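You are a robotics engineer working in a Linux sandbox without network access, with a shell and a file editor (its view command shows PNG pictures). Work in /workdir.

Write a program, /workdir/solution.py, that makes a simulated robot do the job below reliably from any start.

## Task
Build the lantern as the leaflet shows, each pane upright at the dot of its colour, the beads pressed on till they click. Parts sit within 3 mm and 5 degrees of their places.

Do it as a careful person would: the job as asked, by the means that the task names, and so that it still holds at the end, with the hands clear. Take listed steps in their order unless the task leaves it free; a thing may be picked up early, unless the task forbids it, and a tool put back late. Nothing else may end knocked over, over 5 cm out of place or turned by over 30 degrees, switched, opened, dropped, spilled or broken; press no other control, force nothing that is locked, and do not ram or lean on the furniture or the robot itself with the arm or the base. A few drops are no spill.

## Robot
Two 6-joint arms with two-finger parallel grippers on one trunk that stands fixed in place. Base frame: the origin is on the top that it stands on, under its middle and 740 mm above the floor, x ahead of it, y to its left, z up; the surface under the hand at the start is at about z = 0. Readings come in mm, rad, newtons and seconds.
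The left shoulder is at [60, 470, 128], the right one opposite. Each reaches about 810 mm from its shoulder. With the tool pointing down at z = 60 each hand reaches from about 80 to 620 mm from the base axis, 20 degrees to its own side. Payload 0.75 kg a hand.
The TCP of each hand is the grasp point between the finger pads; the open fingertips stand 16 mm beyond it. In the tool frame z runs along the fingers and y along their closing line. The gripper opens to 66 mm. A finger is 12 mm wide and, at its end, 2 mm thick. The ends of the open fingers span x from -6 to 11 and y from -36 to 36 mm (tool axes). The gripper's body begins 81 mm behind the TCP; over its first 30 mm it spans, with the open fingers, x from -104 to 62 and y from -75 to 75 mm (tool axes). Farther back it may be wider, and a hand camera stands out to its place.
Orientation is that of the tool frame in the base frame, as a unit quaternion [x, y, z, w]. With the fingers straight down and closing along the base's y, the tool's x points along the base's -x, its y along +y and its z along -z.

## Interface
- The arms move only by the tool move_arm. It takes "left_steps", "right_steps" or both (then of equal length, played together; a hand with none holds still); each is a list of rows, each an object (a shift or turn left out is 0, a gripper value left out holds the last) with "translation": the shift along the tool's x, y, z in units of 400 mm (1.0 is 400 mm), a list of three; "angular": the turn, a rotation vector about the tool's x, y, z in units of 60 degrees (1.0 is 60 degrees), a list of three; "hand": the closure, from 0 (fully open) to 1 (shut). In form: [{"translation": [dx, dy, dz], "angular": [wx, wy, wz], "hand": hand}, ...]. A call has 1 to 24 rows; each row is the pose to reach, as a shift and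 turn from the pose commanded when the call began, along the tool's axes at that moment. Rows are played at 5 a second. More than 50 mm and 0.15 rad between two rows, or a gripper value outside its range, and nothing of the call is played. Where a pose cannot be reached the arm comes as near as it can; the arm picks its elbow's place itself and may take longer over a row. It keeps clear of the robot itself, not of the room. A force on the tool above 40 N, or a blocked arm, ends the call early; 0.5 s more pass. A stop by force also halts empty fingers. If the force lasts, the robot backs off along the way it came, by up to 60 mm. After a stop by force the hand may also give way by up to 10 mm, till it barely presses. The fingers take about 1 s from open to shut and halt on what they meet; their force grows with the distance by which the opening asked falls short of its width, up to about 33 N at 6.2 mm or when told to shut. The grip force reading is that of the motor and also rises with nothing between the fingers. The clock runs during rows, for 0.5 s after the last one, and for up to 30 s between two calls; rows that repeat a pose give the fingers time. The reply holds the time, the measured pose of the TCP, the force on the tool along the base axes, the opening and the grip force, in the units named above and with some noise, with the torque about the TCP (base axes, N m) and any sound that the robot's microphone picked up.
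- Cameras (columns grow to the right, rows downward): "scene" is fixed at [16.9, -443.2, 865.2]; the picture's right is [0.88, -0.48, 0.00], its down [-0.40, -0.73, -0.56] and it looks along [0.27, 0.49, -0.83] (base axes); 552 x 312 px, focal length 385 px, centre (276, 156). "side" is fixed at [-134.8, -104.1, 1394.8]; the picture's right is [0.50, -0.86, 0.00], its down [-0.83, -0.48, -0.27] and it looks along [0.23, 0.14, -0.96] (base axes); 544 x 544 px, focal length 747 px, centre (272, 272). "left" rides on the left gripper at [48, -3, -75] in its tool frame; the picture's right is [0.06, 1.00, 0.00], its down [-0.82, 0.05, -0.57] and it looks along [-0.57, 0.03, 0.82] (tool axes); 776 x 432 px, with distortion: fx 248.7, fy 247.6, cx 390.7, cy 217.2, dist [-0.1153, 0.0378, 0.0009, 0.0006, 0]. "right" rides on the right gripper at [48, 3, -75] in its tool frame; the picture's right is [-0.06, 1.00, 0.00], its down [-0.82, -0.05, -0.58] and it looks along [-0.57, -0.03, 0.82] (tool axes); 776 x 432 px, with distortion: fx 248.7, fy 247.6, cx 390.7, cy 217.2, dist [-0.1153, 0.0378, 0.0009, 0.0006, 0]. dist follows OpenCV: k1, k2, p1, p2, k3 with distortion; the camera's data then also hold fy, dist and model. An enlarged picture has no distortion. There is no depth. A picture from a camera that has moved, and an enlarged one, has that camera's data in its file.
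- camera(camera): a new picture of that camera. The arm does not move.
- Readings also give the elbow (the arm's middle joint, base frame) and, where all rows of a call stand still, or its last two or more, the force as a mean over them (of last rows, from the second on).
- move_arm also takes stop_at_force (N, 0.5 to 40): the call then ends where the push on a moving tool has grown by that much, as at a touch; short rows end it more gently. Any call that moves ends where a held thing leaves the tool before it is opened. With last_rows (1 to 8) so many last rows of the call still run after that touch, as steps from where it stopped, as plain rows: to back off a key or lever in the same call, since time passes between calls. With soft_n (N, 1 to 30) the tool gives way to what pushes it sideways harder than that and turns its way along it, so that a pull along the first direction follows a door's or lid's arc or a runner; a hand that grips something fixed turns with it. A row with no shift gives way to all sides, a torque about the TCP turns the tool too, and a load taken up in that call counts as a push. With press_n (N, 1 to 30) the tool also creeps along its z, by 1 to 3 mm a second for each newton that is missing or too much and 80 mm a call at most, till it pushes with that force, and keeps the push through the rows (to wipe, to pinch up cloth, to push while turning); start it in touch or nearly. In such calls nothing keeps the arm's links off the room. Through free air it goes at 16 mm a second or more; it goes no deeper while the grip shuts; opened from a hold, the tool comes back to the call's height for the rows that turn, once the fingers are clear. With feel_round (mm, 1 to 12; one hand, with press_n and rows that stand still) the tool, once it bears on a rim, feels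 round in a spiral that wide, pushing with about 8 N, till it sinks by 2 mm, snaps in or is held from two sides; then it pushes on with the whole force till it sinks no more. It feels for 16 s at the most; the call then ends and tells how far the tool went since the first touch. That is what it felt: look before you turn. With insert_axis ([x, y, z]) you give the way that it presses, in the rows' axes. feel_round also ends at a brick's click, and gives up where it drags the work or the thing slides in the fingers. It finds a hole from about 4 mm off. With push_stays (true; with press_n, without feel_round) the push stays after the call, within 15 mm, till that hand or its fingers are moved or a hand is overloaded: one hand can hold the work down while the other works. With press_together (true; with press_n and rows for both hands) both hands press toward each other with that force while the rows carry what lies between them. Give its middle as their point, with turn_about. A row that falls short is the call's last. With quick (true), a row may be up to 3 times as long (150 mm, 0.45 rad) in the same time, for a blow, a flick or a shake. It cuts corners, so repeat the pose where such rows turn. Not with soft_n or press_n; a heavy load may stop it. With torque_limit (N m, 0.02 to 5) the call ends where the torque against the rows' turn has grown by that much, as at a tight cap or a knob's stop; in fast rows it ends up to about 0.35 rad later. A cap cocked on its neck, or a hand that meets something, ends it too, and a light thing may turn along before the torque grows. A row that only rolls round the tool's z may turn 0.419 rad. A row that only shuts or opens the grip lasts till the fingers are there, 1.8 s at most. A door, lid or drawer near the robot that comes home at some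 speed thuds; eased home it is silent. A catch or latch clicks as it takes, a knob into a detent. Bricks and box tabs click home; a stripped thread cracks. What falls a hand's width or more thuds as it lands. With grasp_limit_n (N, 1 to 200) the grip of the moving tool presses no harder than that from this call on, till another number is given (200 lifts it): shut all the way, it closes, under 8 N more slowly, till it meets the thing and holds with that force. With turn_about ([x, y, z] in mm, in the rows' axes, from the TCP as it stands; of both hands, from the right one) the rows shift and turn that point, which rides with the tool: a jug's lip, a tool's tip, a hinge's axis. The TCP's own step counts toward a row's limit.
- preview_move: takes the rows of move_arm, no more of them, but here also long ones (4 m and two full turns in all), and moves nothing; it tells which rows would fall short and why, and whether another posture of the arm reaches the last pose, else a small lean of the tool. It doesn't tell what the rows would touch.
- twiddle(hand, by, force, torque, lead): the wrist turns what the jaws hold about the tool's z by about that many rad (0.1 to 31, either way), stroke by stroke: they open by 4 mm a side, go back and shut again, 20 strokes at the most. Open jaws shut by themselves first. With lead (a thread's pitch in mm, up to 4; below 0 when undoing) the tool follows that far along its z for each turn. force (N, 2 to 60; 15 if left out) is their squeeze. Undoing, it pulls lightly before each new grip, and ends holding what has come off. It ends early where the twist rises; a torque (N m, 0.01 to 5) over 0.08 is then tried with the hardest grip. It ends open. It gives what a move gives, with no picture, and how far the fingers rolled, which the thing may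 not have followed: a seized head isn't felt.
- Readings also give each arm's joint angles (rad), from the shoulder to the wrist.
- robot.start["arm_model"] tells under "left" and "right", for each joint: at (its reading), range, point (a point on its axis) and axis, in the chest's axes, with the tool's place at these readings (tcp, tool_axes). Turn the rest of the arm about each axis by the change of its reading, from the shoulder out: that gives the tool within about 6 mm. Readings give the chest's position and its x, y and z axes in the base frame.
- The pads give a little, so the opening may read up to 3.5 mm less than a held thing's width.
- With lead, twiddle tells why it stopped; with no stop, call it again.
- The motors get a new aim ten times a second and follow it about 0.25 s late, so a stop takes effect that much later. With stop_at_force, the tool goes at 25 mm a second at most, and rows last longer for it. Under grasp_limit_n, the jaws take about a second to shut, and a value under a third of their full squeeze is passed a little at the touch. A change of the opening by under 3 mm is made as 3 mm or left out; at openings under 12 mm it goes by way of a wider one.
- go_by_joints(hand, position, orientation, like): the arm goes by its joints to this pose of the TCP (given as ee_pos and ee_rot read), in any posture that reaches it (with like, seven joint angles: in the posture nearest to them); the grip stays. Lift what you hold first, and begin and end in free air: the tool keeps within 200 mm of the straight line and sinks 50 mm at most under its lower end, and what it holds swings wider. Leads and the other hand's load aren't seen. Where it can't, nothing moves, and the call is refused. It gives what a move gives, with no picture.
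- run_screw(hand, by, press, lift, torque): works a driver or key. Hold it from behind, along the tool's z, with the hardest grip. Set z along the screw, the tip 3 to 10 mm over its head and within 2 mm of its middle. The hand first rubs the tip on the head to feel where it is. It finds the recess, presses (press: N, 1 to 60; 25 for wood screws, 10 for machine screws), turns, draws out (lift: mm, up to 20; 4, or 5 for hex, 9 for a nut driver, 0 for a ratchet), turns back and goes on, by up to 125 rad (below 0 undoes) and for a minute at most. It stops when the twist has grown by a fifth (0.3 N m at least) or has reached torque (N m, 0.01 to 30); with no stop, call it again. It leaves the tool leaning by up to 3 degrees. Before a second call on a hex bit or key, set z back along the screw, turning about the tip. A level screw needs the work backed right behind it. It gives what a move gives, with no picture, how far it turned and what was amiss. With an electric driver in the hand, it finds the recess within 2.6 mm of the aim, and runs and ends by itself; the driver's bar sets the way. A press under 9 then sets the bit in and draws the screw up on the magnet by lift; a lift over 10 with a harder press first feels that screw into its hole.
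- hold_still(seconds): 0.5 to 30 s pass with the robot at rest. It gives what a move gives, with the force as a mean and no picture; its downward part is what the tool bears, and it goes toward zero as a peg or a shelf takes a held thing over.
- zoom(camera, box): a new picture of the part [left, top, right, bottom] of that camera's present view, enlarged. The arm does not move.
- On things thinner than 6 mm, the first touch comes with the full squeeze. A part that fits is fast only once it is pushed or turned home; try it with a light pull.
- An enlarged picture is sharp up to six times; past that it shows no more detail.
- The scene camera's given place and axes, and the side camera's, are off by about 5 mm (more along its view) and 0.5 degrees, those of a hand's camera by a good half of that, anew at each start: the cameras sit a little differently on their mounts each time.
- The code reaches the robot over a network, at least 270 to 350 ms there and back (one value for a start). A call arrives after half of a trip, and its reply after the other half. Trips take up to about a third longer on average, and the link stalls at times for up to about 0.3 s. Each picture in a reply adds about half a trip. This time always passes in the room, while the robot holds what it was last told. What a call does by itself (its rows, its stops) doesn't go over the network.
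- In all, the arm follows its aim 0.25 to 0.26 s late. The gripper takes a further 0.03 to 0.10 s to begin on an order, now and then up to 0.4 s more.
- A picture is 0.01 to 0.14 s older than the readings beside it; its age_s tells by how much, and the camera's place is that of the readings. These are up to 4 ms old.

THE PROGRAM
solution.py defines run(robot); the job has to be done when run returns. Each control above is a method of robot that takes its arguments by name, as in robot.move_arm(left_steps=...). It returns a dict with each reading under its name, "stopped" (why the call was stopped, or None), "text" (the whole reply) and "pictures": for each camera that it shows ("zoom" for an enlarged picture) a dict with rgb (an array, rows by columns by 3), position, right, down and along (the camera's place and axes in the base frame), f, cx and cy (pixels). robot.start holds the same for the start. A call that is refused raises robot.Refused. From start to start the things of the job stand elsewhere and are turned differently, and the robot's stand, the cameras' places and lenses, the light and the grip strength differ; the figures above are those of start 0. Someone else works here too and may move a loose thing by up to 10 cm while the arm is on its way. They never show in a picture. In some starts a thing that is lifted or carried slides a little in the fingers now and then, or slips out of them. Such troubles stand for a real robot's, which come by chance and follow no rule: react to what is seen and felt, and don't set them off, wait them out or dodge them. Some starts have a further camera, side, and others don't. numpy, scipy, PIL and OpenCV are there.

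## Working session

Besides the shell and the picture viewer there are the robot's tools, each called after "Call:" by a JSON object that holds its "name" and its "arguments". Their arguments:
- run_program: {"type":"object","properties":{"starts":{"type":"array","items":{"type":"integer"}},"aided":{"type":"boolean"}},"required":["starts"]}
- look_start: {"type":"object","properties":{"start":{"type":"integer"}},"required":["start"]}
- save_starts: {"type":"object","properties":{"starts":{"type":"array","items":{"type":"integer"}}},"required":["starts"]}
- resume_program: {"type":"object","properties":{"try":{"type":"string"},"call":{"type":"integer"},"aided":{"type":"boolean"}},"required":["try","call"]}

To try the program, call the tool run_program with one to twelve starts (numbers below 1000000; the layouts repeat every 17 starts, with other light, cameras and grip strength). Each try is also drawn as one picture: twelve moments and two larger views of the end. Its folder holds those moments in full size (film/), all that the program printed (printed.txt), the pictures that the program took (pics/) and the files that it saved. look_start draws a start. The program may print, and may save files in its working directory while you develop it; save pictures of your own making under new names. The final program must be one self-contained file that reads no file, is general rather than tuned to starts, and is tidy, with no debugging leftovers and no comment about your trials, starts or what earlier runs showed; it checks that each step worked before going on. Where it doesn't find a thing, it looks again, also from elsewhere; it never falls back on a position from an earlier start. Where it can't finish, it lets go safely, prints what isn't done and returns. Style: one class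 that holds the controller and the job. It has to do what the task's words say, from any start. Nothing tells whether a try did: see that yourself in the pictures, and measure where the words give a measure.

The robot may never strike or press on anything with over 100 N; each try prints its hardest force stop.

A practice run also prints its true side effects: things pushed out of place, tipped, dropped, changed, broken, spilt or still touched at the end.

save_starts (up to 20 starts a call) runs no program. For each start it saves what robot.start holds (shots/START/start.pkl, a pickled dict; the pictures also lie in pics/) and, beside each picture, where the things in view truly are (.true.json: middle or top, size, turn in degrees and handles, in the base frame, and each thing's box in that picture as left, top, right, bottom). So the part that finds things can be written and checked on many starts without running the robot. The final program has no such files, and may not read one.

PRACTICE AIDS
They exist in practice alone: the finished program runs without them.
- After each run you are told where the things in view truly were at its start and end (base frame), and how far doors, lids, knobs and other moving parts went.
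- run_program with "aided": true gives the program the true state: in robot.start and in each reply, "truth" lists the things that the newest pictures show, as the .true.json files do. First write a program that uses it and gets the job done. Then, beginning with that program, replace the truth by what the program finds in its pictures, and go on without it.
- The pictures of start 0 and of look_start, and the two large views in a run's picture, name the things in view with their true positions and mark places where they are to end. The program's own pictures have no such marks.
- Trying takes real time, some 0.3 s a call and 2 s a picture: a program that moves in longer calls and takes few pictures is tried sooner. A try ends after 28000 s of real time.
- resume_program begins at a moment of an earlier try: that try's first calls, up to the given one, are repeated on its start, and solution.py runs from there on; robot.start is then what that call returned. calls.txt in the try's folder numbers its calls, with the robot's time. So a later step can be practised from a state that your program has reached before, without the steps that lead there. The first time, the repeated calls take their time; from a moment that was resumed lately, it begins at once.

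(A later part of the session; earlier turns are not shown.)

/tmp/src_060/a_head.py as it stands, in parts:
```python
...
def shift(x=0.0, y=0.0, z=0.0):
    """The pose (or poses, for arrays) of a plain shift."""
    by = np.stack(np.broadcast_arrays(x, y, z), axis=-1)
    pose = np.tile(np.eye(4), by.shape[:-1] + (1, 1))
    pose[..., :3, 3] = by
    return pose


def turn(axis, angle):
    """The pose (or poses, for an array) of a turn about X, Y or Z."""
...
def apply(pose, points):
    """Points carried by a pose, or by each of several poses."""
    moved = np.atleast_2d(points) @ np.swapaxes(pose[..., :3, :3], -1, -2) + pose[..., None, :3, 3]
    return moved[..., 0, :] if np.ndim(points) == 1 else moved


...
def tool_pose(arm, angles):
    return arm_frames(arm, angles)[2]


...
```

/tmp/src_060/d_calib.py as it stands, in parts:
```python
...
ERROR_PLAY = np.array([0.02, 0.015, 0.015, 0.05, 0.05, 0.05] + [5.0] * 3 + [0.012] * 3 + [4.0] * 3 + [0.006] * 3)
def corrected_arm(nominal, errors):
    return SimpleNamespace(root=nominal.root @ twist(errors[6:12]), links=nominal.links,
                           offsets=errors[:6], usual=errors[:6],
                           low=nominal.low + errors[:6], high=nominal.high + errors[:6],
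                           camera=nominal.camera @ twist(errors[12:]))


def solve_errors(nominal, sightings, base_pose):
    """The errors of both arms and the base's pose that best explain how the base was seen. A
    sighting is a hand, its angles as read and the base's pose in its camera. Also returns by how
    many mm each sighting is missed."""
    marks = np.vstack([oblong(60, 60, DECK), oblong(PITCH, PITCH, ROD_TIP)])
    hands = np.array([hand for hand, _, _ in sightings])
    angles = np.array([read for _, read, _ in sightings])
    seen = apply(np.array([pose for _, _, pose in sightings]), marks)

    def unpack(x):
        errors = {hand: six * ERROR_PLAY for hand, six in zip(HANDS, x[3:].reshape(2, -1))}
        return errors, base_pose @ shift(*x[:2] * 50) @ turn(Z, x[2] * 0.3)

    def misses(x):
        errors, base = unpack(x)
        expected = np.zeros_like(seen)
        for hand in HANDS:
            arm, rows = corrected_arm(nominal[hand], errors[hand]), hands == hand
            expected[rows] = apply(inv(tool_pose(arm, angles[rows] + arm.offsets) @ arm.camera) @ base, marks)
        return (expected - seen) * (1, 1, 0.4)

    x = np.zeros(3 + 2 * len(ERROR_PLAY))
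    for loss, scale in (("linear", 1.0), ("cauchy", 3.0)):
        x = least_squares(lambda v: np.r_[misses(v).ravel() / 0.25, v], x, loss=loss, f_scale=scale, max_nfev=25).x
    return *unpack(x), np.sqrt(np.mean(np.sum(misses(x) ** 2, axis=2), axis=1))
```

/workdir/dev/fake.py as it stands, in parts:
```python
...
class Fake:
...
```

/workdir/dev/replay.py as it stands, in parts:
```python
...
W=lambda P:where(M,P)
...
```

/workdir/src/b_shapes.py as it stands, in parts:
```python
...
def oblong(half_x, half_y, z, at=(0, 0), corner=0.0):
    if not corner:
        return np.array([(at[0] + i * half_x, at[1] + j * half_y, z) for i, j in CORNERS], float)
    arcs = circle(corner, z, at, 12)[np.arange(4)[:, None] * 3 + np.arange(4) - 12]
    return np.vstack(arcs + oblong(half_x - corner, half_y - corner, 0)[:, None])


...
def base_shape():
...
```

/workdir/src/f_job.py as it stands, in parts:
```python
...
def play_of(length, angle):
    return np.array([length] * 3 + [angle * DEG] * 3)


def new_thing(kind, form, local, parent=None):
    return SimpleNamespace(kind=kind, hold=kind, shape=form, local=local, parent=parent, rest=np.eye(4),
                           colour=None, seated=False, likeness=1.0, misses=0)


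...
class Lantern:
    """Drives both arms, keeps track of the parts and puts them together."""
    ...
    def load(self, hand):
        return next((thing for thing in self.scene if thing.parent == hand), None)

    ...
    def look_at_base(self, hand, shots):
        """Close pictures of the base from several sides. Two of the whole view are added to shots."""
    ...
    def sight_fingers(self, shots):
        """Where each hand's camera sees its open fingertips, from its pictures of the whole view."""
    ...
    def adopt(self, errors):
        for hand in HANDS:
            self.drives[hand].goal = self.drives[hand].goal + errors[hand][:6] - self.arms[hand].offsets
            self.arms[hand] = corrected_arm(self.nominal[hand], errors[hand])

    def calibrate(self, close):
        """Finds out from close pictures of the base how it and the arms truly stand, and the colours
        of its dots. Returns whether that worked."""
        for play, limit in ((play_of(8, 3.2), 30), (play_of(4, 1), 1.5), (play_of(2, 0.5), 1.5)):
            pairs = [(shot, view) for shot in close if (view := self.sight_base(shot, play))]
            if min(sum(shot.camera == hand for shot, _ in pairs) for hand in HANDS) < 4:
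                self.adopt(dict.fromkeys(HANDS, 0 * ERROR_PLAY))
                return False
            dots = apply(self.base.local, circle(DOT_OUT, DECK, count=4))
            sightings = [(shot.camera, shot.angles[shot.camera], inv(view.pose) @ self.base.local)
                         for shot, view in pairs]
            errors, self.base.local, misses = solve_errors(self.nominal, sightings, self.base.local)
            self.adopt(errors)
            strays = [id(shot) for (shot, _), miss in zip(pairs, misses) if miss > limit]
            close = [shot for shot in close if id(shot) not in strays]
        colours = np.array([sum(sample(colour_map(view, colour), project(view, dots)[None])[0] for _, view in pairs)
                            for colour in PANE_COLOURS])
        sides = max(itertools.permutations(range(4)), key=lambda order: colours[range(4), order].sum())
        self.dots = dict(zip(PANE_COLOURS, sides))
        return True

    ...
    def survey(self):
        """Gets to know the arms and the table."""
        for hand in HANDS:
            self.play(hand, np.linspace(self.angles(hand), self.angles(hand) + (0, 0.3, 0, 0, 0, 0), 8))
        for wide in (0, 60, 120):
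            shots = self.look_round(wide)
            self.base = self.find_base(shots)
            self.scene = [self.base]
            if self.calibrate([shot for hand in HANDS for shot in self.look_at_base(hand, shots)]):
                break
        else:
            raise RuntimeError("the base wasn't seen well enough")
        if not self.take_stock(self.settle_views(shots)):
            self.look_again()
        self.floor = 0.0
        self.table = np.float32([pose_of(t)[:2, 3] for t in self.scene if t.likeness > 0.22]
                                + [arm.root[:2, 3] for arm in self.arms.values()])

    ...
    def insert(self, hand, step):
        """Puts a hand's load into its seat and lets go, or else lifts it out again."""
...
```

Call:
{"name": "run_program", "arguments": {"starts": [136,137,142,133,134,135,121,122,123,124,125,126]}}

```text
start 136: the program ran to its end; ended at 169 s after 69 calls; force stops 0; side effects: none; picture: runs/061_start136/film.png
truly, at the start (base frame, mm): lantern base middle [320.0, 52.0, 62.0], turned 156.0 degrees; battery tea light middle [261.0, 356.0, 18.0], turned 102.0 degrees; grooved post middle [165.0, 96.0, 45.0], turned -75.0 degrees; grooved post middle [85.0, 229.0, 45.0], turned 174.0 degrees; grooved post middle [268.0, 280.0, 45.0], turned 59.0 degrees; grooved post middle [344.0, 208.0, 45.0], turned -125.0 degrees; lantern pane middle [238.0, -161.0, 51.0], turned -5.0 degrees; lantern pane middle [228.0, -263.0, 51.0], turned -5.0 degrees; lantern pane middle [242.0, -114.0, 51.0], turned -5.0 degrees; lantern pane middle [233.0, -214.0, 51.0], turned -5.0 degrees; lantern roof middle [357.0, 515.0, 21.0], turned 36.0 degrees; cap bead middle [140.0, 6.0, 9.0], turned -158.0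 degrees; cap bead middle [86.0, -159.0, 9.0], turned -105.0 degrees; cap bead middle [124.0, -33.0, 9.0], turned -102.0 degrees; cap bead middle [193.0, -39.0, 9.0], turned -4.0 degrees; leaflet middle [564.0, 3.0, 133.0], turned -85.0 degrees
truly, at the end (base frame, mm): lantern base middle [320.0, 52.0, 62.0], turned 156.0 degrees; battery tea light middle [261.0, 356.0, 18.0], turned 102.0 degrees; grooved post middle [165.0, 96.0, 45.0], turned -75.0 degrees; grooved post middle [85.0, 229.0, 45.0], turned 174.0 degrees; grooved post middle [268.0, 280.0, 45.0], turned 59.0 degrees; grooved post middle [344.0, 208.0, 45.0], turned -125.0 degrees; lantern pane middle [238.0, -161.0, 51.0], turned -5.0 degrees; lantern pane middle [228.0, -263.0, 51.0], turned -5.0 degrees; lantern pane middle [242.0, -114.0, 51.0], turned -5.0 degrees; lantern pane middle [233.0, -214.0, 51.0], turned -5.0 degrees; lantern roof middle [357.0, 515.0, 21.0], turned 36.0 degrees; cap bead middle [140.0, 6.0, 9.0], turned -158.0 degrees; cap bead middle [86.0, -159.0, 9.0], turned -105.0 degrees; cap bead middle [124.0, -33.0, 9.0], turned -102.0 degrees; cap bead middle [193.0, -39.0, 9.0], turned -4.0 degrees; glue stick lid middle [600.0, 610.0, 76.0], turned -40.0 degrees
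{'left': array([[-32.54, -18.6 , 103.55],
       [ 33.35, -15.19, 105.31]]), 'right': array([[-33.22, -11.47, 101.98],
       [ 32.64, -14.91,  99.46]])}

start 137: the program ran to its end; ended at 165 s after 69 calls; force stops 0; side effects: none; picture: runs/061_start137/film.png
truly, at the start (base frame, mm): lantern base middle [370.0, -48.0, 62.0], turned 165.0 degrees; battery tea light middle [104.0, 27.0, 18.0], turned 174.0 degrees; grooved post middle [157.0, -27.0, 45.0], turned 104.0 degrees; grooved post middle [331.0, 222.0, 45.0], turned 179.0 degrees; grooved post middle [99.0, 82.0, 45.0], turned 111.0 degrees; grooved post middle [225.0, 110.0, 45.0], turned -28.0 degrees; lantern pane middle [368.0, -238.0, 51.0], turned -23.0 degrees; lantern pane middle [328.0, -333.0, 51.0], turned -23.0 degrees; lantern pane middle [386.0, -194.0, 51.0], turned -23.0 degrees; lantern pane middle [347.0, -287.0, 51.0], turned -23.0 degrees; lantern roof middle [535.0, 275.0, 21.0], turned 175.0 degrees; cap bead middle [54.0, -143.0, 9.0], turned 136.0 degrees; cap bead middle [129.0, -117.0, 9.0], turned -74.0 degrees; cap bead middle [266.0, -127.0, 9.0], turned 50.0 degrees; cap bead middle [161.0, -252.0, 9.0], turned 68.0 degrees; slotted block middle [357.0, -262.0, 11.0], turned -113.0 degrees
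truly, at the end (base frame, mm): lantern base middle [370.0, -48.0, 62.0], turned 165.0 degrees; battery tea light middle [104.0, 27.0, 18.0], turned 174.0 degrees; grooved post middle [157.0, -27.0, 45.0], turned 104.0 degrees; grooved post middle [331.0, 222.0, 45.0], turned 179.0 degrees; grooved post middle [99.0, 82.0, 45.0], turned 111.0 degrees; grooved post middle [225.0, 110.0, 45.0], turned -28.0 degrees; lantern pane middle [368.0, -238.0, 51.0], turned -23.0 degrees; lantern pane middle [328.0, -333.0, 51.0], turned -23.0 degrees; lantern pane middle [386.0, -194.0, 51.0], turned -23.0 degrees; lantern pane middle [347.0, -287.0, 51.0], turned -23.0 degrees; lantern roof middle [535.0, 275.0, 21.0], turned 175.0 degrees; cap bead middle [54.0, -143.0, 9.0], turned 136.0 degrees; cap bead middle [129.0, -117.0, 9.0], turned -74.0 degrees; cap bead middle [266.0, -127.0, 9.0], turned 50.0 degrees; cap bead middle [161.0, -252.0, 9.0], turned 68.0 degrees; slotted block middle [357.0, -262.0, 11.0], turned -113.0 degrees
{'left': array([[-31.05, -19.51, 100.03],
       [ 34.82, -16.24, 102.33]]), 'right': array([[-31.19, -13.79, 102.65],
       [ 34.68, -17.21, 100.53]])}

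start 142: the program ran to its end; ended at 164 s after 68 calls; force stops 0; side effects: none; picture: runs/061_start142/film.png
truly, at the start (base frame, mm): lantern base middle [358.0, 186.0, 62.0], turned 75.0 degrees; battery tea light middle [418.0, 355.0, 18.0], turned -68.0 degrees; grooved post middle [413.0, 297.0, 45.0], turned -63.0 degrees; grooved post middle [87.0, 195.0, 45.0], turned 97.0 degrees; grooved post middle [123.0, 73.0, 45.0], turned -106.0 degrees; grooved post middle [396.0, 31.0, 45.0], turned 174.0 degrees; lantern pane middle [369.0, -139.0, 51.0], turned -10.0 degrees; lantern pane middle [352.0, -241.0, 51.0], turned -10.0 degrees; lantern pane middle [377.0, -93.0, 51.0], turned -10.0 degrees; lantern pane middle [360.0, -191.0, 51.0], turned -10.0 degrees; lantern roof middle [372.0, 591.0, 21.0], turned -67.0 degrees; cap bead middle [158.0, 112.0, 9.0], turned -179.0 degrees; cap bead middle [173.0, 41.0, 9.0], turned -109.0 degrees; cap bead middle [227.0, 83.0, 9.0], turned -65.0 degrees; cap bead middle [298.0, -1.0, 9.0], turned -155.0 degrees; slotted block middle [365.0, -165.0, 11.0], turned -100.0 degrees
truly, at the end (base frame, mm): lantern base middle [358.0, 186.0, 62.0], turned 75.0 degrees; battery tea light middle [418.0, 355.0, 18.0], turned -68.0 degrees; grooved post middle [413.0, 297.0, 45.0], turned -63.0 degrees; grooved post middle [87.0, 195.0, 45.0], turned 97.0 degrees; grooved post middle [123.0, 73.0, 45.0], turned -106.0 degrees; grooved post middle [396.0, 31.0, 45.0], turned 174.0 degrees; lantern pane middle [369.0, -139.0, 51.0], turned -10.0 degrees; lantern pane middle [352.0, -241.0, 51.0], turned -10.0 degrees; lantern pane middle [377.0, -93.0, 51.0], turned -10.0 degrees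; lantern pane middle [360.0, -191.0, 51.0], turned -10.0 degrees; lantern roof middle [372.0, 591.0, 21.0], turned -67.0 degrees; cap bead middle [158.0, 112.0, 9.0], turned -179.0 degrees; cap bead middle [173.0, 41.0, 9.0], turned -109.0 degrees; cap bead middle [227.0, 83.0, 9.0], turned -65.0 degrees; cap bead middle [298.0, -1.0, 9.0], turned -155.0 degrees
{'left': array([[-33.35, -18.62, 101.97],
       [ 32.53, -15.01, 103.83]]), 'right': array([[-33.95, -13.89,  93.95],
       [ 31.94, -17.29,  92.24]])}

start 133: the program ran to its end; ended at 165 s after 69 calls; force stops 0; side effects: none; picture: runs/061_start133/film.png
truly, at the start (base frame, mm): lantern base middle [319.0, 63.0, 62.0], turned 40.0 degrees; battery tea light middle [141.0, 122.0, 18.0], turned 19.0 degrees; grooved post middle [285.0, -81.0, 45.0], turned -126.0 degrees; grooved post middle [46.0, 139.0, 45.0], turned 118.0 degrees; grooved post middle [221.0, 262.0, 45.0], turned -49.0 degrees; grooved post middle [110.0, 62.0, 45.0], turned 101.0 degrees; lantern pane middle [291.0, -244.0, 51.0], turned 14.0 degrees; lantern pane middle [316.0, -343.0, 51.0], turned 14.0 degrees; lantern pane middle [280.0, -198.0, 51.0], turned 14.0 degrees; lantern pane middle [304.0, -295.0, 51.0], turned 14.0 degrees; lantern roof middle [315.0, 308.0, 21.0], turned -176.0 degrees; cap bead middle [149.0, -23.0, 9.0], turned -20.0 degrees; cap bead middle [77.0, -181.0, 9.0], turned 5.0 degrees; cap bead middle [201.0, -100.0, 9.0], turned 178.0 degrees; cap bead middle [110.0, -58.0, 9.0], turned -108.0 degrees; slotted block middle [298.0, -269.0, 11.0], turned -76.0 degrees
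truly, at the end (base frame, mm): lantern base middle [319.0, 63.0, 62.0], turned 40.0 degrees; battery tea light middle [141.0, 122.0, 18.0], turned 19.0 degrees; grooved post middle [285.0, -81.0, 45.0], turned -126.0 degrees; grooved post middle [46.0, 139.0, 45.0], turned 118.0 degrees; grooved post middle [221.0, 262.0, 45.0], turned -49.0 degrees; grooved post middle [110.0, 62.0, 45.0], turned 101.0 degrees; lantern pane middle [291.0, -244.0, 51.0], turned 14.0 degrees; lantern pane middle [316.0, -343.0, 51.0], turned 14.0 degrees; lantern pane middle [280.0, -198.0, 51.0], turned 14.0 degrees; lantern pane middle [304.0, -295.0, 51.0], turned 14.0 degrees; lantern roof middle [315.0, 308.0, 21.0], turned -176.0 degrees; cap bead middle [149.0, -23.0, 9.0], turned -20.0 degrees; cap bead middle [77.0, -181.0, 9.0], turned 5.0 degrees; cap bead middle [201.0, -100.0, 9.0], turned 178.0 degrees; cap bead middle [110.0, -58.0, 9.0], turned -108.0 degrees; slotted block middle [298.0, -269.0, 11.0], turned -76.0 degrees
{'left': array([[-33.81, -20.78, 100.16],
       [ 32.07, -17.3 , 102.18]]), 'right': array([[-34.86, -13.77, 100.49],
       [ 30.98, -17.51,  98.05]])}

start 134: the program ran to its end; ended at 173 s after 71 calls; force stops 0; side effects: none; picture: runs/061_start134/film.png
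truly, at the start (base frame, mm): lantern base middle [275.0, 50.0, 62.0], turned -89.0 degrees; battery tea light middle [284.0, 205.0, 18.0], turned -122.0 degrees; grooved post middle [222.0, 339.0, 45.0], turned 56.0 degrees; grooved post middle [417.0, 211.0, 45.0], turned -135.0 degrees; grooved post middle [378.0, 412.0, 45.0], turned -29.0 degrees; grooved post middle [113.0, 136.0, 45.0], turned -168.0 degrees; lantern pane middle [454.0, -145.0, 51.0], turned -9.0 degrees; lantern pane middle [438.0, -247.0, 51.0], turned -9.0 degrees; lantern pane middle [461.0, -98.0, 51.0], turned -9.0 degrees; lantern pane middle [446.0, -197.0, 51.0], turned -9.0 degrees; lantern roof middle [269.0, 446.0, 21.0], turned 75.0 degrees; cap bead middle [228.0, -58.0, 9.0], turned -151.0 degrees; cap bead middle [117.0, -82.0, 9.0], turned -94.0 degrees; cap bead middle [365.0, -74.0, 9.0], turned 130.0 degrees; cap bead middle [89.0, -15.0, 9.0], turned -140.0 degrees; slotted block middle [450.0, -171.0, 11.0], turned -99.0 degrees
truly, at the end (base frame, mm): lantern base middle [275.0, 50.0, 62.0], turned -89.0 degrees; battery tea light middle [284.0, 205.0, 18.0], turned -122.0 degrees; grooved post middle [222.0, 339.0, 45.0], turned 56.0 degrees; grooved post middle [417.0, 211.0, 45.0], turned -135.0 degrees; grooved post middle [378.0, 412.0, 45.0], turned -29.0 degrees; grooved post middle [113.0, 136.0, 45.0], turned -168.0 degrees; lantern pane middle [454.0, -145.0, 51.0], turned -9.0 degrees; lantern pane middle [438.0, -247.0, 51.0], turned -9.0 degrees; lantern pane middle [461.0, -98.0, 51.0], turned -9.0 degrees; lantern pane middle [446.0, -197.0, 51.0], turned -9.0 degrees; lantern roof middle [269.0, 446.0, 21.0], turned 75.0 degrees; cap bead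 middle [228.0, -58.0, 9.0], turned -151.0 degrees; cap bead middle [117.0, -82.0, 9.0], turned -94.0 degrees; cap bead middle [365.0, -74.0, 9.0], turned 130.0 degrees; cap bead middle [89.0, -15.0, 9.0], turned -140.0 degrees
{'left': array([[-31.92, -17.54,  97.43],
       [ 33.97, -14.39,  99.72]]), 'right': array([[-34.05, -17.85, 102.29],
       [ 31.83, -20.93,  99.8 ]])}

start 135: the program ran to its end; ended at 150 s after 66 calls; force stops 0; side effects: none; picture: runs/061_start135/film.png
truly, at the start (base frame, mm): lantern base middle [90.0, 223.0, 62.0], turned 0.0 degrees; battery tea light middle [457.0, 95.0, 18.0], turned -20.0 degrees; grooved post middle [364.0, 312.0, 45.0], turned 79.0 degrees; grooved post middle [154.0, 0.0, 45.0], turned 154.0 degrees; grooved post middle [475.0, 8.0, 45.0], turned 155.0 degrees; grooved post middle [331.0, -93.0, 45.0], turned 65.0 degrees; lantern pane middle [328.0, -229.0, 51.0], turned 2.0 degrees; lantern pane middle [332.0, -332.0, 51.0], turned 2.0 degrees; lantern pane middle [327.0, -182.0, 51.0], turned 2.0 degrees; lantern pane middle [330.0, -282.0, 51.0], turned 2.0 degrees; lantern roof middle [255.0, 441.0, 21.0], turned -10.0 degrees; cap bead middle [222.0, 39.0, 9.0], turned 33.0 degrees; cap bead middle [223.0, -114.0, 9.0], turned 40.0 degrees; cap bead middle [321.0, -33.0, 9.0], turned -149.0 degrees; cap bead middle [229.0, -60.0, 9.0], turned -127.0 degrees; slotted block middle [329.0, -256.0, 11.0], turned -88.0 degrees
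truly, at the end (base frame, mm): lantern base middle [90.0, 223.0, 62.0], turned 0.0 degrees; battery tea light middle [457.0, 95.0, 18.0], turned -20.0 degrees; grooved post middle [364.0, 312.0, 45.0], turned 79.0 degrees; grooved post middle [154.0, 0.0, 45.0], turned 154.0 degrees; grooved post middle [475.0, 8.0, 45.0], turned 155.0 degrees; grooved post middle [331.0, -93.0, 45.0], turned 65.0 degrees; lantern pane middle [328.0, -229.0, 51.0], turned 2.0 degrees; lantern pane middle [332.0, -332.0, 51.0], turned 2.0 degrees; lantern pane middle [327.0, -182.0, 51.0], turned 2.0 degrees; lantern pane middle [330.0, -282.0, 51.0], turned 2.0 degrees; lantern roof middle [255.0, 441.0, 21.0], turned -10.0 degrees; cap bead middle [222.0, 39.0, 9.0], turned 33.0 degrees; cap bead middle [223.0, -114.0, 9.0], turned 40.0 degrees; cap bead middle [321.0, -33.0, 9.0], turned -149.0 degrees; cap bead middle [229.0, -60.0, 9.0], turned -127.0 degrees; slotted block middle [329.0, -256.0, 11.0], turned -88.0 degrees
{'left': array([[-30.79, -16.93,  93.65],
       [ 35.11, -13.84,  95.4 ]]), 'right': array([[-30.9 , -11.18, 103.37],
       [ 34.98, -14.4 , 101.1 ]])}

start 121: the program ran to its end; ended at 166 s after 67 calls; force stops 0; side effects: none; picture: runs/061_start121/film.png
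truly, at the start (base frame, mm): lantern base middle [346.0, 185.0, 62.0], turned -177.0 degrees; battery tea light middle [455.0, 366.0, 18.0], turned 64.0 degrees; grooved post middle [258.0, 88.0, 45.0], turned 135.0 degrees; grooved post middle [504.0, 421.0, 45.0], turned 97.0 degrees; grooved post middle [241.0, 28.0, 45.0], turned 179.0 degrees; grooved post middle [495.0, 485.0, 45.0], turned 166.0 degrees; lantern pane middle [380.0, -91.0, 51.0], turned -6.0 degrees; lantern pane middle [369.0, -193.0, 51.0], turned -6.0 degrees; lantern pane middle [385.0, -44.0, 51.0], turned -6.0 degrees; lantern pane middle [374.0, -144.0, 51.0], turned -6.0 degrees; lantern roof middle [323.0, 397.0, 21.0], turned -68.0 degrees; cap bead middle [288.0, -113.0, 9.0], turned 63.0 degrees; cap bead middle [86.0, 43.0, 9.0], turned -101.0 degrees; cap bead middle [284.0, 32.0, 9.0], turned 15.0 degrees; cap bead middle [232.0, -54.0, 9.0], turned -145.0 degrees; slotted block middle [377.0, -117.0, 11.0], turned -96.0 degrees
truly, at the end (base frame, mm): lantern base middle [346.0, 185.0, 62.0], turned -177.0 degrees; battery tea light middle [455.0, 366.0, 18.0], turned 64.0 degrees; grooved post middle [258.0, 88.0, 45.0], turned 135.0 degrees; grooved post middle [504.0, 421.0, 45.0], turned 97.0 degrees; grooved post middle [241.0, 28.0, 45.0], turned 179.0 degrees; grooved post middle [495.0, 485.0, 45.0], turned 166.0 degrees; lantern pane middle [380.0, -91.0, 51.0], turned -6.0 degrees; lantern pane middle [369.0, -193.0, 51.0], turned -6.0 degrees; lantern pane middle [385.0, -44.0, 51.0], turned -6.0 degrees; lantern pane middle [374.0, -144.0, 51.0], turned -6.0 degrees; lantern roof middle [323.0, 397.0, 21.0], turned -68.0 degrees; cap bead middle [288.0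, -113.0, 9.0], turned 63.0 degrees; cap bead middle [86.0, 43.0, 9.0], turned -101.0 degrees; cap bead middle [284.0, 32.0, 9.0], turned 15.0 degrees; cap bead middle [232.0, -54.0, 9.0], turned -145.0 degrees
{'left': array([[-32.55, -18.51,  99.57],
       [ 33.35, -15.43, 101.65]]), 'right': array([[-32.46, -16.4 ,  96.22],
       [ 33.42, -19.62,  94.05]])}

start 122: the program ran to its end; ended at 164 s after 70 calls; force stops 0; side effects: none; picture: runs/061_start122/film.png
truly, at the start (base frame, mm): lantern base middle [187.0, 47.0, 62.0], turned -23.0 degrees; battery tea light middle [464.0, -26.0, 18.0], turned 8.0 degrees; grooved post middle [354.0, 102.0, 45.0], turned 95.0 degrees; grooved post middle [390.0, 9.0, 45.0], turned 165.0 degrees; grooved post middle [229.0, 210.0, 45.0], turned 80.0 degrees; grooved post middle [300.0, 112.0, 45.0], turned 71.0 degrees; lantern pane middle [303.0, -229.0, 51.0], turned 23.0 degrees; lantern pane middle [343.0, -324.0, 51.0], turned 23.0 degrees; lantern pane middle [284.0, -186.0, 51.0], turned 23.0 degrees; lantern pane middle [323.0, -278.0, 51.0], turned 23.0 degrees; lantern roof middle [308.0, 387.0, 21.0], turned 109.0 degrees; cap bead middle [154.0, -111.0, 9.0], turned 81.0 degrees; cap bead middle [154.0, -73.0, 9.0], turned 61.0 degrees; cap bead middle [300.0, -65.0, 9.0], turned -166.0 degrees; cap bead middle [227.0, -90.0, 9.0], turned 134.0 degrees; slotted block middle [313.0, -254.0, 11.0], turned -67.0 degrees
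truly, at the end (base frame, mm): lantern base middle [187.0, 47.0, 62.0], turned -23.0 degrees; battery tea light middle [464.0, -26.0, 18.0], turned 8.0 degrees; grooved post middle [354.0, 102.0, 45.0], turned 95.0 degrees; grooved post middle [390.0, 9.0, 45.0], turned 165.0 degrees; grooved post middle [229.0, 210.0, 45.0], turned 80.0 degrees; grooved post middle [300.0, 112.0, 45.0], turned 71.0 degrees; lantern pane middle [303.0, -229.0, 51.0], turned 23.0 degrees; lantern pane middle [343.0, -324.0, 51.0], turned 23.0 degrees; lantern pane middle [284.0, -186.0, 51.0], turned 23.0 degrees; lantern pane middle [323.0, -278.0, 51.0], turned 23.0 degrees; lantern roof middle [308.0, 387.0, 21.0], turned 109.0 degrees; cap bead middle [154.0, -111.0, 9.0], turned 81.0 degrees; cap bead middle [154.0, -73.0, 9.0], turned 61.0 degrees; cap bead middle [300.0, -65.0, 9.0], turned -166.0 degrees; cap bead middle [227.0, -90.0, 9.0], turned 134.0 degrees; slotted block middle [313.0, -254.0, 11.0], turned -67.0 degrees
{'left': array([[-32.54, -20.75, 100.61],
       [ 33.34, -17.34, 102.68]]), 'right': array([[-33.2 , -14.96, 100.87],
       [ 32.66, -18.32,  98.12]])}

start 123: the program ran to its end; ended at 167 s after 70 calls; force stops 0; side effects: none; picture: runs/061_start123/film.png
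truly, at the start (base frame, mm): lantern base middle [95.0, 269.0, 62.0], turned 61.0 degrees; battery tea light middle [295.0, 130.0, 18.0], turned -118.0 degrees; grooved post middle [180.0, -42.0, 45.0], turned -25.0 degrees; grooved post middle [324.0, -34.0, 45.0], turned 83.0 degrees; grooved post middle [206.0, 15.0, 45.0], turned 59.0 degrees; grooved post middle [248.0, -95.0, 45.0], turned -111.0 degrees; lantern pane middle [369.0, -186.0, 51.0], turned -15.0 degrees; lantern pane middle [342.0, -285.0, 51.0], turned -15.0 degrees; lantern pane middle [381.0, -141.0, 51.0], turned -15.0 degrees; lantern pane middle [355.0, -237.0, 51.0], turned -15.0 degrees; lantern roof middle [356.0, 288.0, 21.0], turned 68.0 degrees; cap bead middle [79.0, -206.0, 9.0], turned 66.0 degrees; cap bead middle [242.0, -194.0, 9.0], turned -98.0 degrees; cap bead middle [327.0, -76.0, 9.0], turned -143.0 degrees; cap bead middle [240.0, -268.0, 9.0], turned 23.0 degrees; slotted block middle [362.0, -212.0, 11.0], turned -105.0 degrees
truly, at the end (base frame, mm): lantern base middle [95.0, 269.0, 62.0], turned 61.0 degrees; battery tea light middle [295.0, 130.0, 18.0], turned -118.0 degrees; grooved post middle [180.0, -42.0, 45.0], turned -25.0 degrees; grooved post middle [324.0, -34.0, 45.0], turned 83.0 degrees; grooved post middle [206.0, 15.0, 45.0], turned 59.0 degrees; grooved post middle [248.0, -95.0, 45.0], turned -111.0 degrees; lantern pane middle [369.0, -186.0, 51.0], turned -15.0 degrees; lantern pane middle [342.0, -285.0, 51.0], turned -15.0 degrees; lantern pane middle [381.0, -141.0, 51.0], turned -15.0 degrees; lantern pane middle [355.0, -237.0, 51.0], turned -15.0 degrees; lantern roof middle [356.0, 288.0, 21.0], turned 68.0 degrees; cap bead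 middle [79.0, -206.0, 9.0], turned 66.0 degrees; cap bead middle [242.0, -194.0, 9.0], turned -98.0 degrees; cap bead middle [327.0, -76.0, 9.0], turned -143.0 degrees; cap bead middle [240.0, -268.0, 9.0], turned 23.0 degrees; glue stick lid middle [600.0, 460.0, 76.0], turned -40.0 degrees
{'left': array([[-34.63, -21.32,  99.84],
       [ 31.25, -17.86, 101.55]]), 'right': array([[-35.72, -16.03, 103.97],
       [ 30.15, -19.3 , 101.45]])}

start 124: the program ran to its end; ended at 157 s after 67 calls; force stops 0; side effects: none; picture: runs/061_start124/film.png
truly, at the start (base frame, mm): lantern base middle [155.0, 49.0, 62.0], turned -164.0 degrees; battery tea light middle [408.0, 200.0, 18.0], turned 138.0 degrees; grooved post middle [312.0, 66.0, 45.0], turned 156.0 degrees; grooved post middle [296.0, 121.0, 45.0], turned -109.0 degrees; grooved post middle [261.0, 194.0, 45.0], turned -92.0 degrees; grooved post middle [421.0, 74.0, 45.0], turned -3.0 degrees; lantern pane middle [455.0, -85.0, 51.0], turned -27.0 degrees; lantern pane middle [409.0, -177.0, 51.0], turned -27.0 degrees; lantern pane middle [477.0, -43.0, 51.0], turned -27.0 degrees; lantern pane middle [432.0, -132.0, 51.0], turned -27.0 degrees; lantern roof middle [405.0, 443.0, 21.0], turned -52.0 degrees; cap bead middle [140.0, -75.0, 9.0], turned -54.0 degrees; cap bead middle [114.0, -131.0, 9.0], turned 110.0 degrees; cap bead middle [309.0, -83.0, 9.0], turned 178.0 degrees; cap bead middle [154.0, -136.0, 9.0], turned 165.0 degrees; slotted block middle [443.0, -108.0, 11.0], turned -117.0 degrees
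truly, at the end (base frame, mm): lantern base middle [155.0, 49.0, 62.0], turned -164.0 degrees; battery tea light middle [408.0, 200.0, 18.0], turned 138.0 degrees; grooved post middle [312.0, 66.0, 45.0], turned 156.0 degrees; grooved post middle [296.0, 121.0, 45.0], turned -109.0 degrees; grooved post middle [261.0, 194.0, 45.0], turned -92.0 degrees; grooved post middle [421.0, 74.0, 45.0], turned -3.0 degrees; lantern pane middle [455.0, -85.0, 51.0], turned -27.0 degrees; lantern pane middle [409.0, -177.0, 51.0], turned -27.0 degrees; lantern pane middle [477.0, -43.0, 51.0], turned -27.0 degrees; lantern pane middle [432.0, -132.0, 51.0], turned -27.0 degrees; lantern roof middle [405.0, 443.0, 21.0], turned -52.0 degrees; cap bead middle [140.0, -75.0, 9.0], turned -54.0 degrees; cap bead middle [114.0, -131.0, 9.0], turned 110.0 degrees; cap bead middle [309.0, -83.0, 9.0], turned 178.0 degrees; cap bead middle [154.0, -136.0, 9.0], turned 165.0 degrees
{'left': array([[-30.58, -20.21, 100.92],
       [ 35.3 , -16.98, 103.17]]), 'right': array([[-31.64, -14.52,  98.84],
       [ 34.24, -17.96,  96.84]])}

start 125: the program ran to its end; ended at 166 s after 67 calls; force stops 0; side effects: none; picture: runs/061_start125/film.png
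truly, at the start (base frame, mm): lantern base middle [358.0, 186.0, 62.0], turned 75.0 degrees; battery tea light middle [418.0, 355.0, 18.0], turned -68.0 degrees; grooved post middle [413.0, 297.0, 45.0], turned -63.0 degrees; grooved post middle [87.0, 195.0, 45.0], turned 97.0 degrees; grooved post middle [123.0, 73.0, 45.0], turned -106.0 degrees; grooved post middle [396.0, 31.0, 45.0], turned 174.0 degrees; lantern pane middle [369.0, -139.0, 51.0], turned -10.0 degrees; lantern pane middle [352.0, -241.0, 51.0], turned -10.0 degrees; lantern pane middle [377.0, -93.0, 51.0], turned -10.0 degrees; lantern pane middle [360.0, -191.0, 51.0], turned -10.0 degrees; lantern roof middle [372.0, 591.0, 21.0], turned -67.0 degrees; cap bead middle [158.0, 112.0, 9.0], turned -179.0 degrees; cap bead middle [173.0, 41.0, 9.0], turned -109.0 degrees; cap bead middle [227.0, 83.0, 9.0], turned -65.0 degrees; cap bead middle [298.0, -1.0, 9.0], turned -155.0 degrees; slotted block middle [365.0, -165.0, 11.0], turned -100.0 degrees
truly, at the end (base frame, mm): lantern base middle [358.0, 186.0, 62.0], turned 75.0 degrees; battery tea light middle [418.0, 355.0, 18.0], turned -68.0 degrees; grooved post middle [413.0, 297.0, 45.0], turned -63.0 degrees; grooved post middle [87.0, 195.0, 45.0], turned 97.0 degrees; grooved post middle [123.0, 73.0, 45.0], turned -106.0 degrees; grooved post middle [396.0, 31.0, 45.0], turned 174.0 degrees; lantern pane middle [369.0, -139.0, 51.0], turned -10.0 degrees; lantern pane middle [352.0, -241.0, 51.0], turned -10.0 degrees; lantern pane middle [377.0, -93.0, 51.0], turned -10.0 degrees; lantern pane middle [360.0, -191.0, 51.0], turned -10.0 degrees; lantern roof middle [372.0, 591.0, 21.0], turned -67.0 degrees; cap bead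 middle [158.0, 112.0, 9.0], turned -179.0 degrees; cap bead middle [173.0, 41.0, 9.0], turned -109.0 degrees; cap bead middle [227.0, 83.0, 9.0], turned -65.0 degrees; cap bead middle [298.0, -1.0, 9.0], turned -155.0 degrees
{'left': array([[-30.48, -18.75,  97.24],
       [ 35.39, -15.43,  99.87]]), 'right': array([[-33.11, -17.43,  95.4 ],
       [ 32.77, -20.87,  93.4 ]])}

start 126: the program ran to its end; ended at 172 s after 72 calls; force stops 0; side effects: none; picture: runs/061_start126/film.png
truly, at the start (base frame, mm): lantern base middle [430.0, -70.0, 62.0], turned -73.0 degrees; battery tea light middle [341.0, 47.0, 18.0], turned -163.0 degrees; grooved post middle [388.0, 145.0, 45.0], turned -32.0 degrees; grooved post middle [329.0, 158.0, 45.0], turned 116.0 degrees; grooved post middle [159.0, 100.0, 45.0], turned 22.0 degrees; grooved post middle [280.0, -164.0, 45.0], turned 88.0 degrees; lantern pane middle [361.0, -327.0, 51.0], turned 25.0 degrees; lantern pane middle [404.0, -421.0, 51.0], turned 25.0 degrees; lantern pane middle [341.0, -285.0, 51.0], turned 25.0 degrees; lantern pane middle [383.0, -375.0, 51.0], turned 25.0 degrees; lantern roof middle [190.0, 326.0, 21.0], turned 175.0 degrees; cap bead middle [94.0, -170.0, 9.0], turned 82.0 degrees; cap bead middle [212.0, -267.0, 9.0], turned 81.0 degrees; cap bead middle [234.0, -216.0, 9.0], turned 101.0 degrees; cap bead middle [102.0, -306.0, 9.0], turned -115.0 degrees; slotted block middle [372.0, -351.0, 11.0], turned -65.0 degrees
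truly, at the end (base frame, mm): lantern base middle [430.0, -70.0, 62.0], turned -73.0 degrees; battery tea light middle [341.0, 47.0, 18.0], turned -163.0 degrees; grooved post middle [388.0, 145.0, 45.0], turned -32.0 degrees; grooved post middle [329.0, 158.0, 45.0], turned 116.0 degrees; grooved post middle [159.0, 100.0, 45.0], turned 22.0 degrees; grooved post middle [280.0, -164.0, 45.0], turned 88.0 degrees; lantern pane middle [361.0, -327.0, 51.0], turned 25.0 degrees; lantern pane middle [404.0, -421.0, 51.0], turned 25.0 degrees; lantern pane middle [341.0, -285.0, 51.0], turned 25.0 degrees; lantern pane middle [383.0, -375.0, 51.0], turned 25.0 degrees; lantern roof middle [190.0, 326.0, 21.0], turned 175.0 degrees; cap bead middle [94.0, -170.0, 9.0], turned 82.0 degrees; cap bead middle [212.0, -267.0, 9.0], turned 81.0 degrees; cap bead middle [234.0, -216.0, 9.0], turned 101.0 degrees; cap bead middle [102.0, -306.0, 9.0], turned -115.0 degrees; slotted block middle [372.0, -351.0, 11.0], turned -65.0 degrees
{'left': array([[-31.1 , -19.14,  97.1 ],
       [ 34.79, -15.8 ,  98.74]]), 'right': array([[-31.03, -17.8 ,  98.8 ],
       [ 34.84, -21.18,  96.33]])}
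```

```bash
cd /workdir; python3 - <<'E'
def sub(f,a,b):
    s=open(f).read(); assert s.count(a)==1,(f,a,s.count(a)); open(f,'w').write(s.replace(a,b))
s=open('src/d_calib.py').read(); i=s.index('def solve_errors')
open('src/d_calib.py','w').write(s[:i]+'''def solve_errors(nominal, sightings, fingertips, base_pose):
    """The errors of both arms and the base's pose that best explain how the base and the fingertips
    were seen. A sighting is a hand, its angles as read and the base's pose in its camera; one that
    is missed by much more than the others counts less. Also returns by how many mm each is missed."""
    marks = np.vstack([oblong(60, 60, DECK), oblong(PITCH, PITCH, ROD_TIP)])
    hands = np.array([hand for hand, _, _ in sightings])
    angles = np.array([read for _, read, _ in sightings])
    seen = apply(np.array([pose for _, _, pose in sightings]), marks)

    def unpack(x):
        errors = {hand: six * ERROR_PLAY for hand, six in zip(HANDS, x[3:].reshape(2, -1))}
        return errors, base_pose @ shift(*x[:2] * 50) @ turn(Z, x[2] * 0.3)

    def residuals(x, weights):
        (errors, base), expected, at_tips = unpack(x), np.zeros_like(seen), []
        for hand in HANDS:
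            arm, rows = corrected_arm(nominal[hand], errors[hand]), hands == hand
            expected[rows] = apply(inv(tool_pose(arm, angles[rows] + arm.offsets) @ arm.camera) @ base, marks)
            if hand in fingertips:
                at_tips.append((apply(arm.camera, fingertips[hand]) - FINGERTIPS) / 0.04)
        return np.r_[((expected - seen) * (1, 1, 0.4) * weights[:, None, None]).ravel(), np.ravel(at_tips), x]

    x, weights = np.zeros(3 + 2 * len(ERROR_PLAY)), np.ones(len(hands))
    for _ in range(4):
        x = least_squares(residuals, x, args=(weights,), max_nfev=12).x
        misses = np.linalg.norm(residuals(x, np.ones(len(hands)))[:seen.size].reshape(len(hands), -1), axis=1)
        misses /= np.sqrt(len(marks))
        usual = np.array([np.median(misses[hands == hand]) for hand in hands]) + 0.3
        weights = 2 / usual / (1 + (misses / usual / 2) ** 4)
    return *unpack(x), misses
''')
sub('src/f_job.py','''    def calibrate(self, close):
''','''    def calibrate(self, close, fingertips):
''')
sub('src/f_job.py','''        for play, limit in ((play_of(8, 3.2), 30), (play_of(4, 1), 1.5), (play_of(2, 0.5), 1.5)):
''','''        for play in (play_of(8, 3.2), play_of(4, 1), play_of(3, 0.7)):
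''')
sub('src/f_job.py','''            errors, self.base.local, misses = solve_errors(self.nominal, sightings, self.base.local)
            self.adopt(errors)
            strays = [id(shot) for (shot, _), miss in zip(pairs, misses) if miss > limit]
            close = [shot for shot in close if id(shot) not in strays]
''','''            errors, self.base.local, misses = solve_errors(self.nominal, sightings, fingertips, self.base.local)
            self.adopt(errors)
''')
sub('src/f_job.py','''            if self.calibrate([shot for hand in HANDS for shot in self.look_at_base(hand, shots)]):
''','''            close = [shot for hand in HANDS for shot in self.look_at_base(hand, shots)]
            if self.calibrate(close, self.sight_fingers(shots)):
''')
E
cat > dev/cal5.py <<'E'
import sys; sys.path.insert(0,'/workdir/dev')
from recal import *
for f in sys.argv[1:]:
    run=f.split('/')[-1]; S=int(run.split('start')[1]); K=pickle.load(open(f'/workdir/runs/{run}/cal.pkl','rb'))
    L=Lantern(Fake(S%17)); L.nominal=K['nominal']; L.balance=K['balance']; L.arms={h:corrected_arm(L.nominal[h],0*ERROR_PLAY) for h in HANDS}
    L.base=new_thing('base',base_shape(),K['base']); L.scene=[L.base]
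    tips=L.sight_fingers(K['shots']); log=[]; orig=M.solve_errors
    def spy(*a): r=orig(*a); log.append((a,r)); return r
    M.solve_errors=spy; import time; t=time.process_time(); ok=L.calibrate(K['close'],tips); M.solve_errors=orig
    a,r=log[-1]; pickle.dump(a,open(f'/tmp/cals/n_{run}.pk','wb'))
    print(run,ok,len(tips),W(L.base.local),f'{time.process_time()-t:.0f}s'); print('  ',r[2].round(1))
    e0,b0,m0=orig(a[0],a[1],{},a[3]); print('  ',m0.round(1),'free tips',*[(apply(corrected_arm(a[0][h],e0[h]).camera,tips[h])-FINGERTIPS).mean(0).round(1) for h in HANDS],'tied',*[(apply(L.arms[h].camera,tips[h])-FINGERTIPS).mean(0).round(1) for h in HANDS],flush=True)
E
cd dev; export OMP_NUM_THREADS=1; (python3 cal5.py ../runs/061_start12* > /tmp/o1 2>&1 &  python3 cal5.py ../runs/061_start1[34]* > /tmp/o2 2>&1; wait); cat /tmp/o1 /tmp/o2
```

```text
061_start121 True 2 (341.2 186.4 0.0|0.0 0.0 3.4) 6s
   [0.2 4.2 0.3 0.2 0.2 0.2 0.5 0.4 0.6 0.5 0.4 0.5 0.4 1.  0.3 0.8]
   [0.3 4.1 0.3 0.3 0.2 0.2 0.4 0.3 0.6 0.4 0.4 0.4 0.3 0.7 0.3 0.7] free tips [ 0.   0.2 -0.3] [ 0.6  0.6 -1. ] tied [-0.  0. -0.] [ 0.  0. -0.]
061_start122 True 2 (184.6 47.5 0.0|0.0 0.0 67.6) 6s
   [0.4 0.1 0.3 0.2 0.2 0.4 0.4 0.3 0.2 0.3 0.3 0.5 0.3 0.3 0.5 0.2]
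   [0.4 0.1 0.2 0.1 0.2 0.3 0.2 0.3 0.2 0.3 0.2 0.5 0.4 0.2 0.4 0.2] free tips [-0.7 -0.2 -0.2] [0.2 0.2 0.1] tied [-0. -0. -0.] [0. 0. 0.]
061_start123 True 2 (99.0 267.6 0.0|0.0 0.0 60.7) 6s
   [0.8 0.8 0.6 0.7 0.9 0.6 0.7 0.8 0.8 0.2 0.4 0.5 1.  0.4 0.4 0.7]
   [0.3 0.6 0.4 0.6 0.8 0.4 0.4 0.4 0.6 0.3 0.4 0.5 0.9 0.3 0.5 0.5] free tips [-0.2 -0.3  1. ] [0.3 0.6 0.3] tied [ 0.  0. -0.] [0. 0. 0.]
061_start124 True 2 (158.7 49.6 0.0|0.0 0.0 16.0) 6s
   [0.3 0.1 0.4 0.3 0.3 0.2 0.5 0.3 0.4 0.4 0.2 0.7 0.5 0.3 0.4 0.1]
   [0.3 0.1 0.3 0.3 0.3 0.2 0.4 0.2 0.2 0.2 0.2 0.3 0.2 0.2 0.2 0.2] free tips [-0.5 -0.4  0.2] [ 0.4  0.3 -1.9] tied [-0. -0. -0.] [ 0. -0. -0.]
061_start125 True 2 (354.1 187.6 0.0|0.0 0.0 75.4) 5s
   [0.2 0.4 0.7 0.3 1.4 0.6 0.6 0.6 0.7 0.5 0.4 0.4 0.5 0.2 0.6 0.5]
   [0.6 0.4 0.6 0.5 0.5 0.3 0.4 0.2 0.6 0.4 0.4 0.4 0.5 0.2 0.6 0.4] free tips [-0.3 -0.1  1.9] [-0.7  0.1  0.3] tied [-0.  0.  0.] [-0. -0. -0.]
061_start126 True 2 (426.7 -72.7 0.0|0.0 0.0 17.0) 6s
   [0.2 0.2 0.3 0.4 0.2 0.7 0.3 0.2 0.3 0.4 0.6 0.7 0.5 0.5 0.3 0.3]
   [0.3 0.1 0.2 0.5 0.2 0.6 0.3 0.2 0.3 0.4 0.5 0.5 0.5 0.6 0.2 0.3] free tips [-0.   0.2 -0.3] [-0. -0. -1.] tied [-0.  0. -0.] [ 0.  0. -0.]
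061_start133 True 2 (327.6 64.1 0.0|0.0 0.0 40.7) 6s
   [0.2 0.5 0.3 0.3 0.3 9.4 6.3 0.3 0.7 0.9 0.3 0.5 1.  0.3 0.6 0.6]
   [0.7 0.7 0.9 0.4 0.6 8.3 4.1 0.7 0.7 0.8 0.5 0.5 0.9 0.3 0.5 0.4] free tips [-0.6 -0.6 -0.8] [-0.4 -0.   0.7] tied [ 0.  0. -0.] [-0. -0.  0.]
061_start134 True 2 (271.3 50.0 0.0|0.0 0.0 1.3) 6s
   [0.6 0.2 0.3 0.3 0.3 0.2 0.2 0.4 0.3 0.3 0.3 0.3 0.3 0.4 1.3 0.3]
   [0.5 0.3 0.2 0.2 0.3 0.2 0.2 0.3 0.3 0.2 0.2 0.3 0.2 0.2 0.9 0.4] free tips [-0.4 -0.4  0.3] [-0.2  0.4 -1. ] tied [-0. -0.  0.] [-0.  0. -0.]
061_start135 True 2 (90.3 224.6 0.0|0.0 0.0 -0.2) 6s
   [0.4 0.2 0.3 0.3 0.2 0.7 0.2 0.3 0.3 0.3 0.9 0.5 0.9 0.5 0.5 1. ]
   [0.4 0.2 0.3 0.2 0.2 0.6 0.3 0.2 0.4 0.4 0.8 0.2 0.5 0.2 0.3 1.1] free tips [-0.3 -0.4 -0.3] [-0.   0.8 -1.2] tied [-0. -0. -0.] [ 0.  0. -0.]
061_start136 True 2 (314.4 52.4 0.0|0.0 0.0 66.9) 6s
   [4.1 0.6 1.3 0.2 2.  1.4 1.3 3.8 0.2 0.3 0.4 0.5 1.  0.4 0.6 0.4]
   [3.1 0.9 1.7 0.4 2.2 1.7 1.3 1.8 0.2 0.2 0.3 0.5 1.  0.3 0.4 0.3] free tips [0.6 0.6 3.7] [ 0.1  0.  -0.7] tied [0. 0. 0.] [ 0.  0. -0.]
061_start137 True 2 (370.1 -44.9 0.0|0.0 0.0 75.7) 7s
   [0.8 0.9 0.3 0.5 0.5 0.6 0.9 0.7 0.3 0.2 0.3 0.4 0.5 0.1 0.3 0.5]
   [1.  0.8 0.3 0.5 0.5 0.6 0.7 0.6 0.2 0.1 0.3 0.5 0.4 0.2 0.3 0.4] free tips [ 0.6 -0.2  0.6] [-0.1 -0.2 -0.5] tied [ 0. -0.  0.] [-0. -0. -0.]
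061_start142 True 2 (353.7 187.4 0.0|0.0 0.0 75.4) 6s
   [ 0.5  0.7  0.5  0.5  0.6  1.2  0.5 10.   0.6  0.4  0.6  0.2  0.9  0.5  0.8  0.3]
   [0.3 0.6 0.3 0.3 0.4 0.5 0.4 9.5 0.6 0.4 0.5 0.2 0.8 0.6 0.7 0.4] free tips [-0.7 -0.3  2.3] [ 0.1  0.4 -0.6] tied [-0.  0.  0.] [-0. -0. -0.]
```

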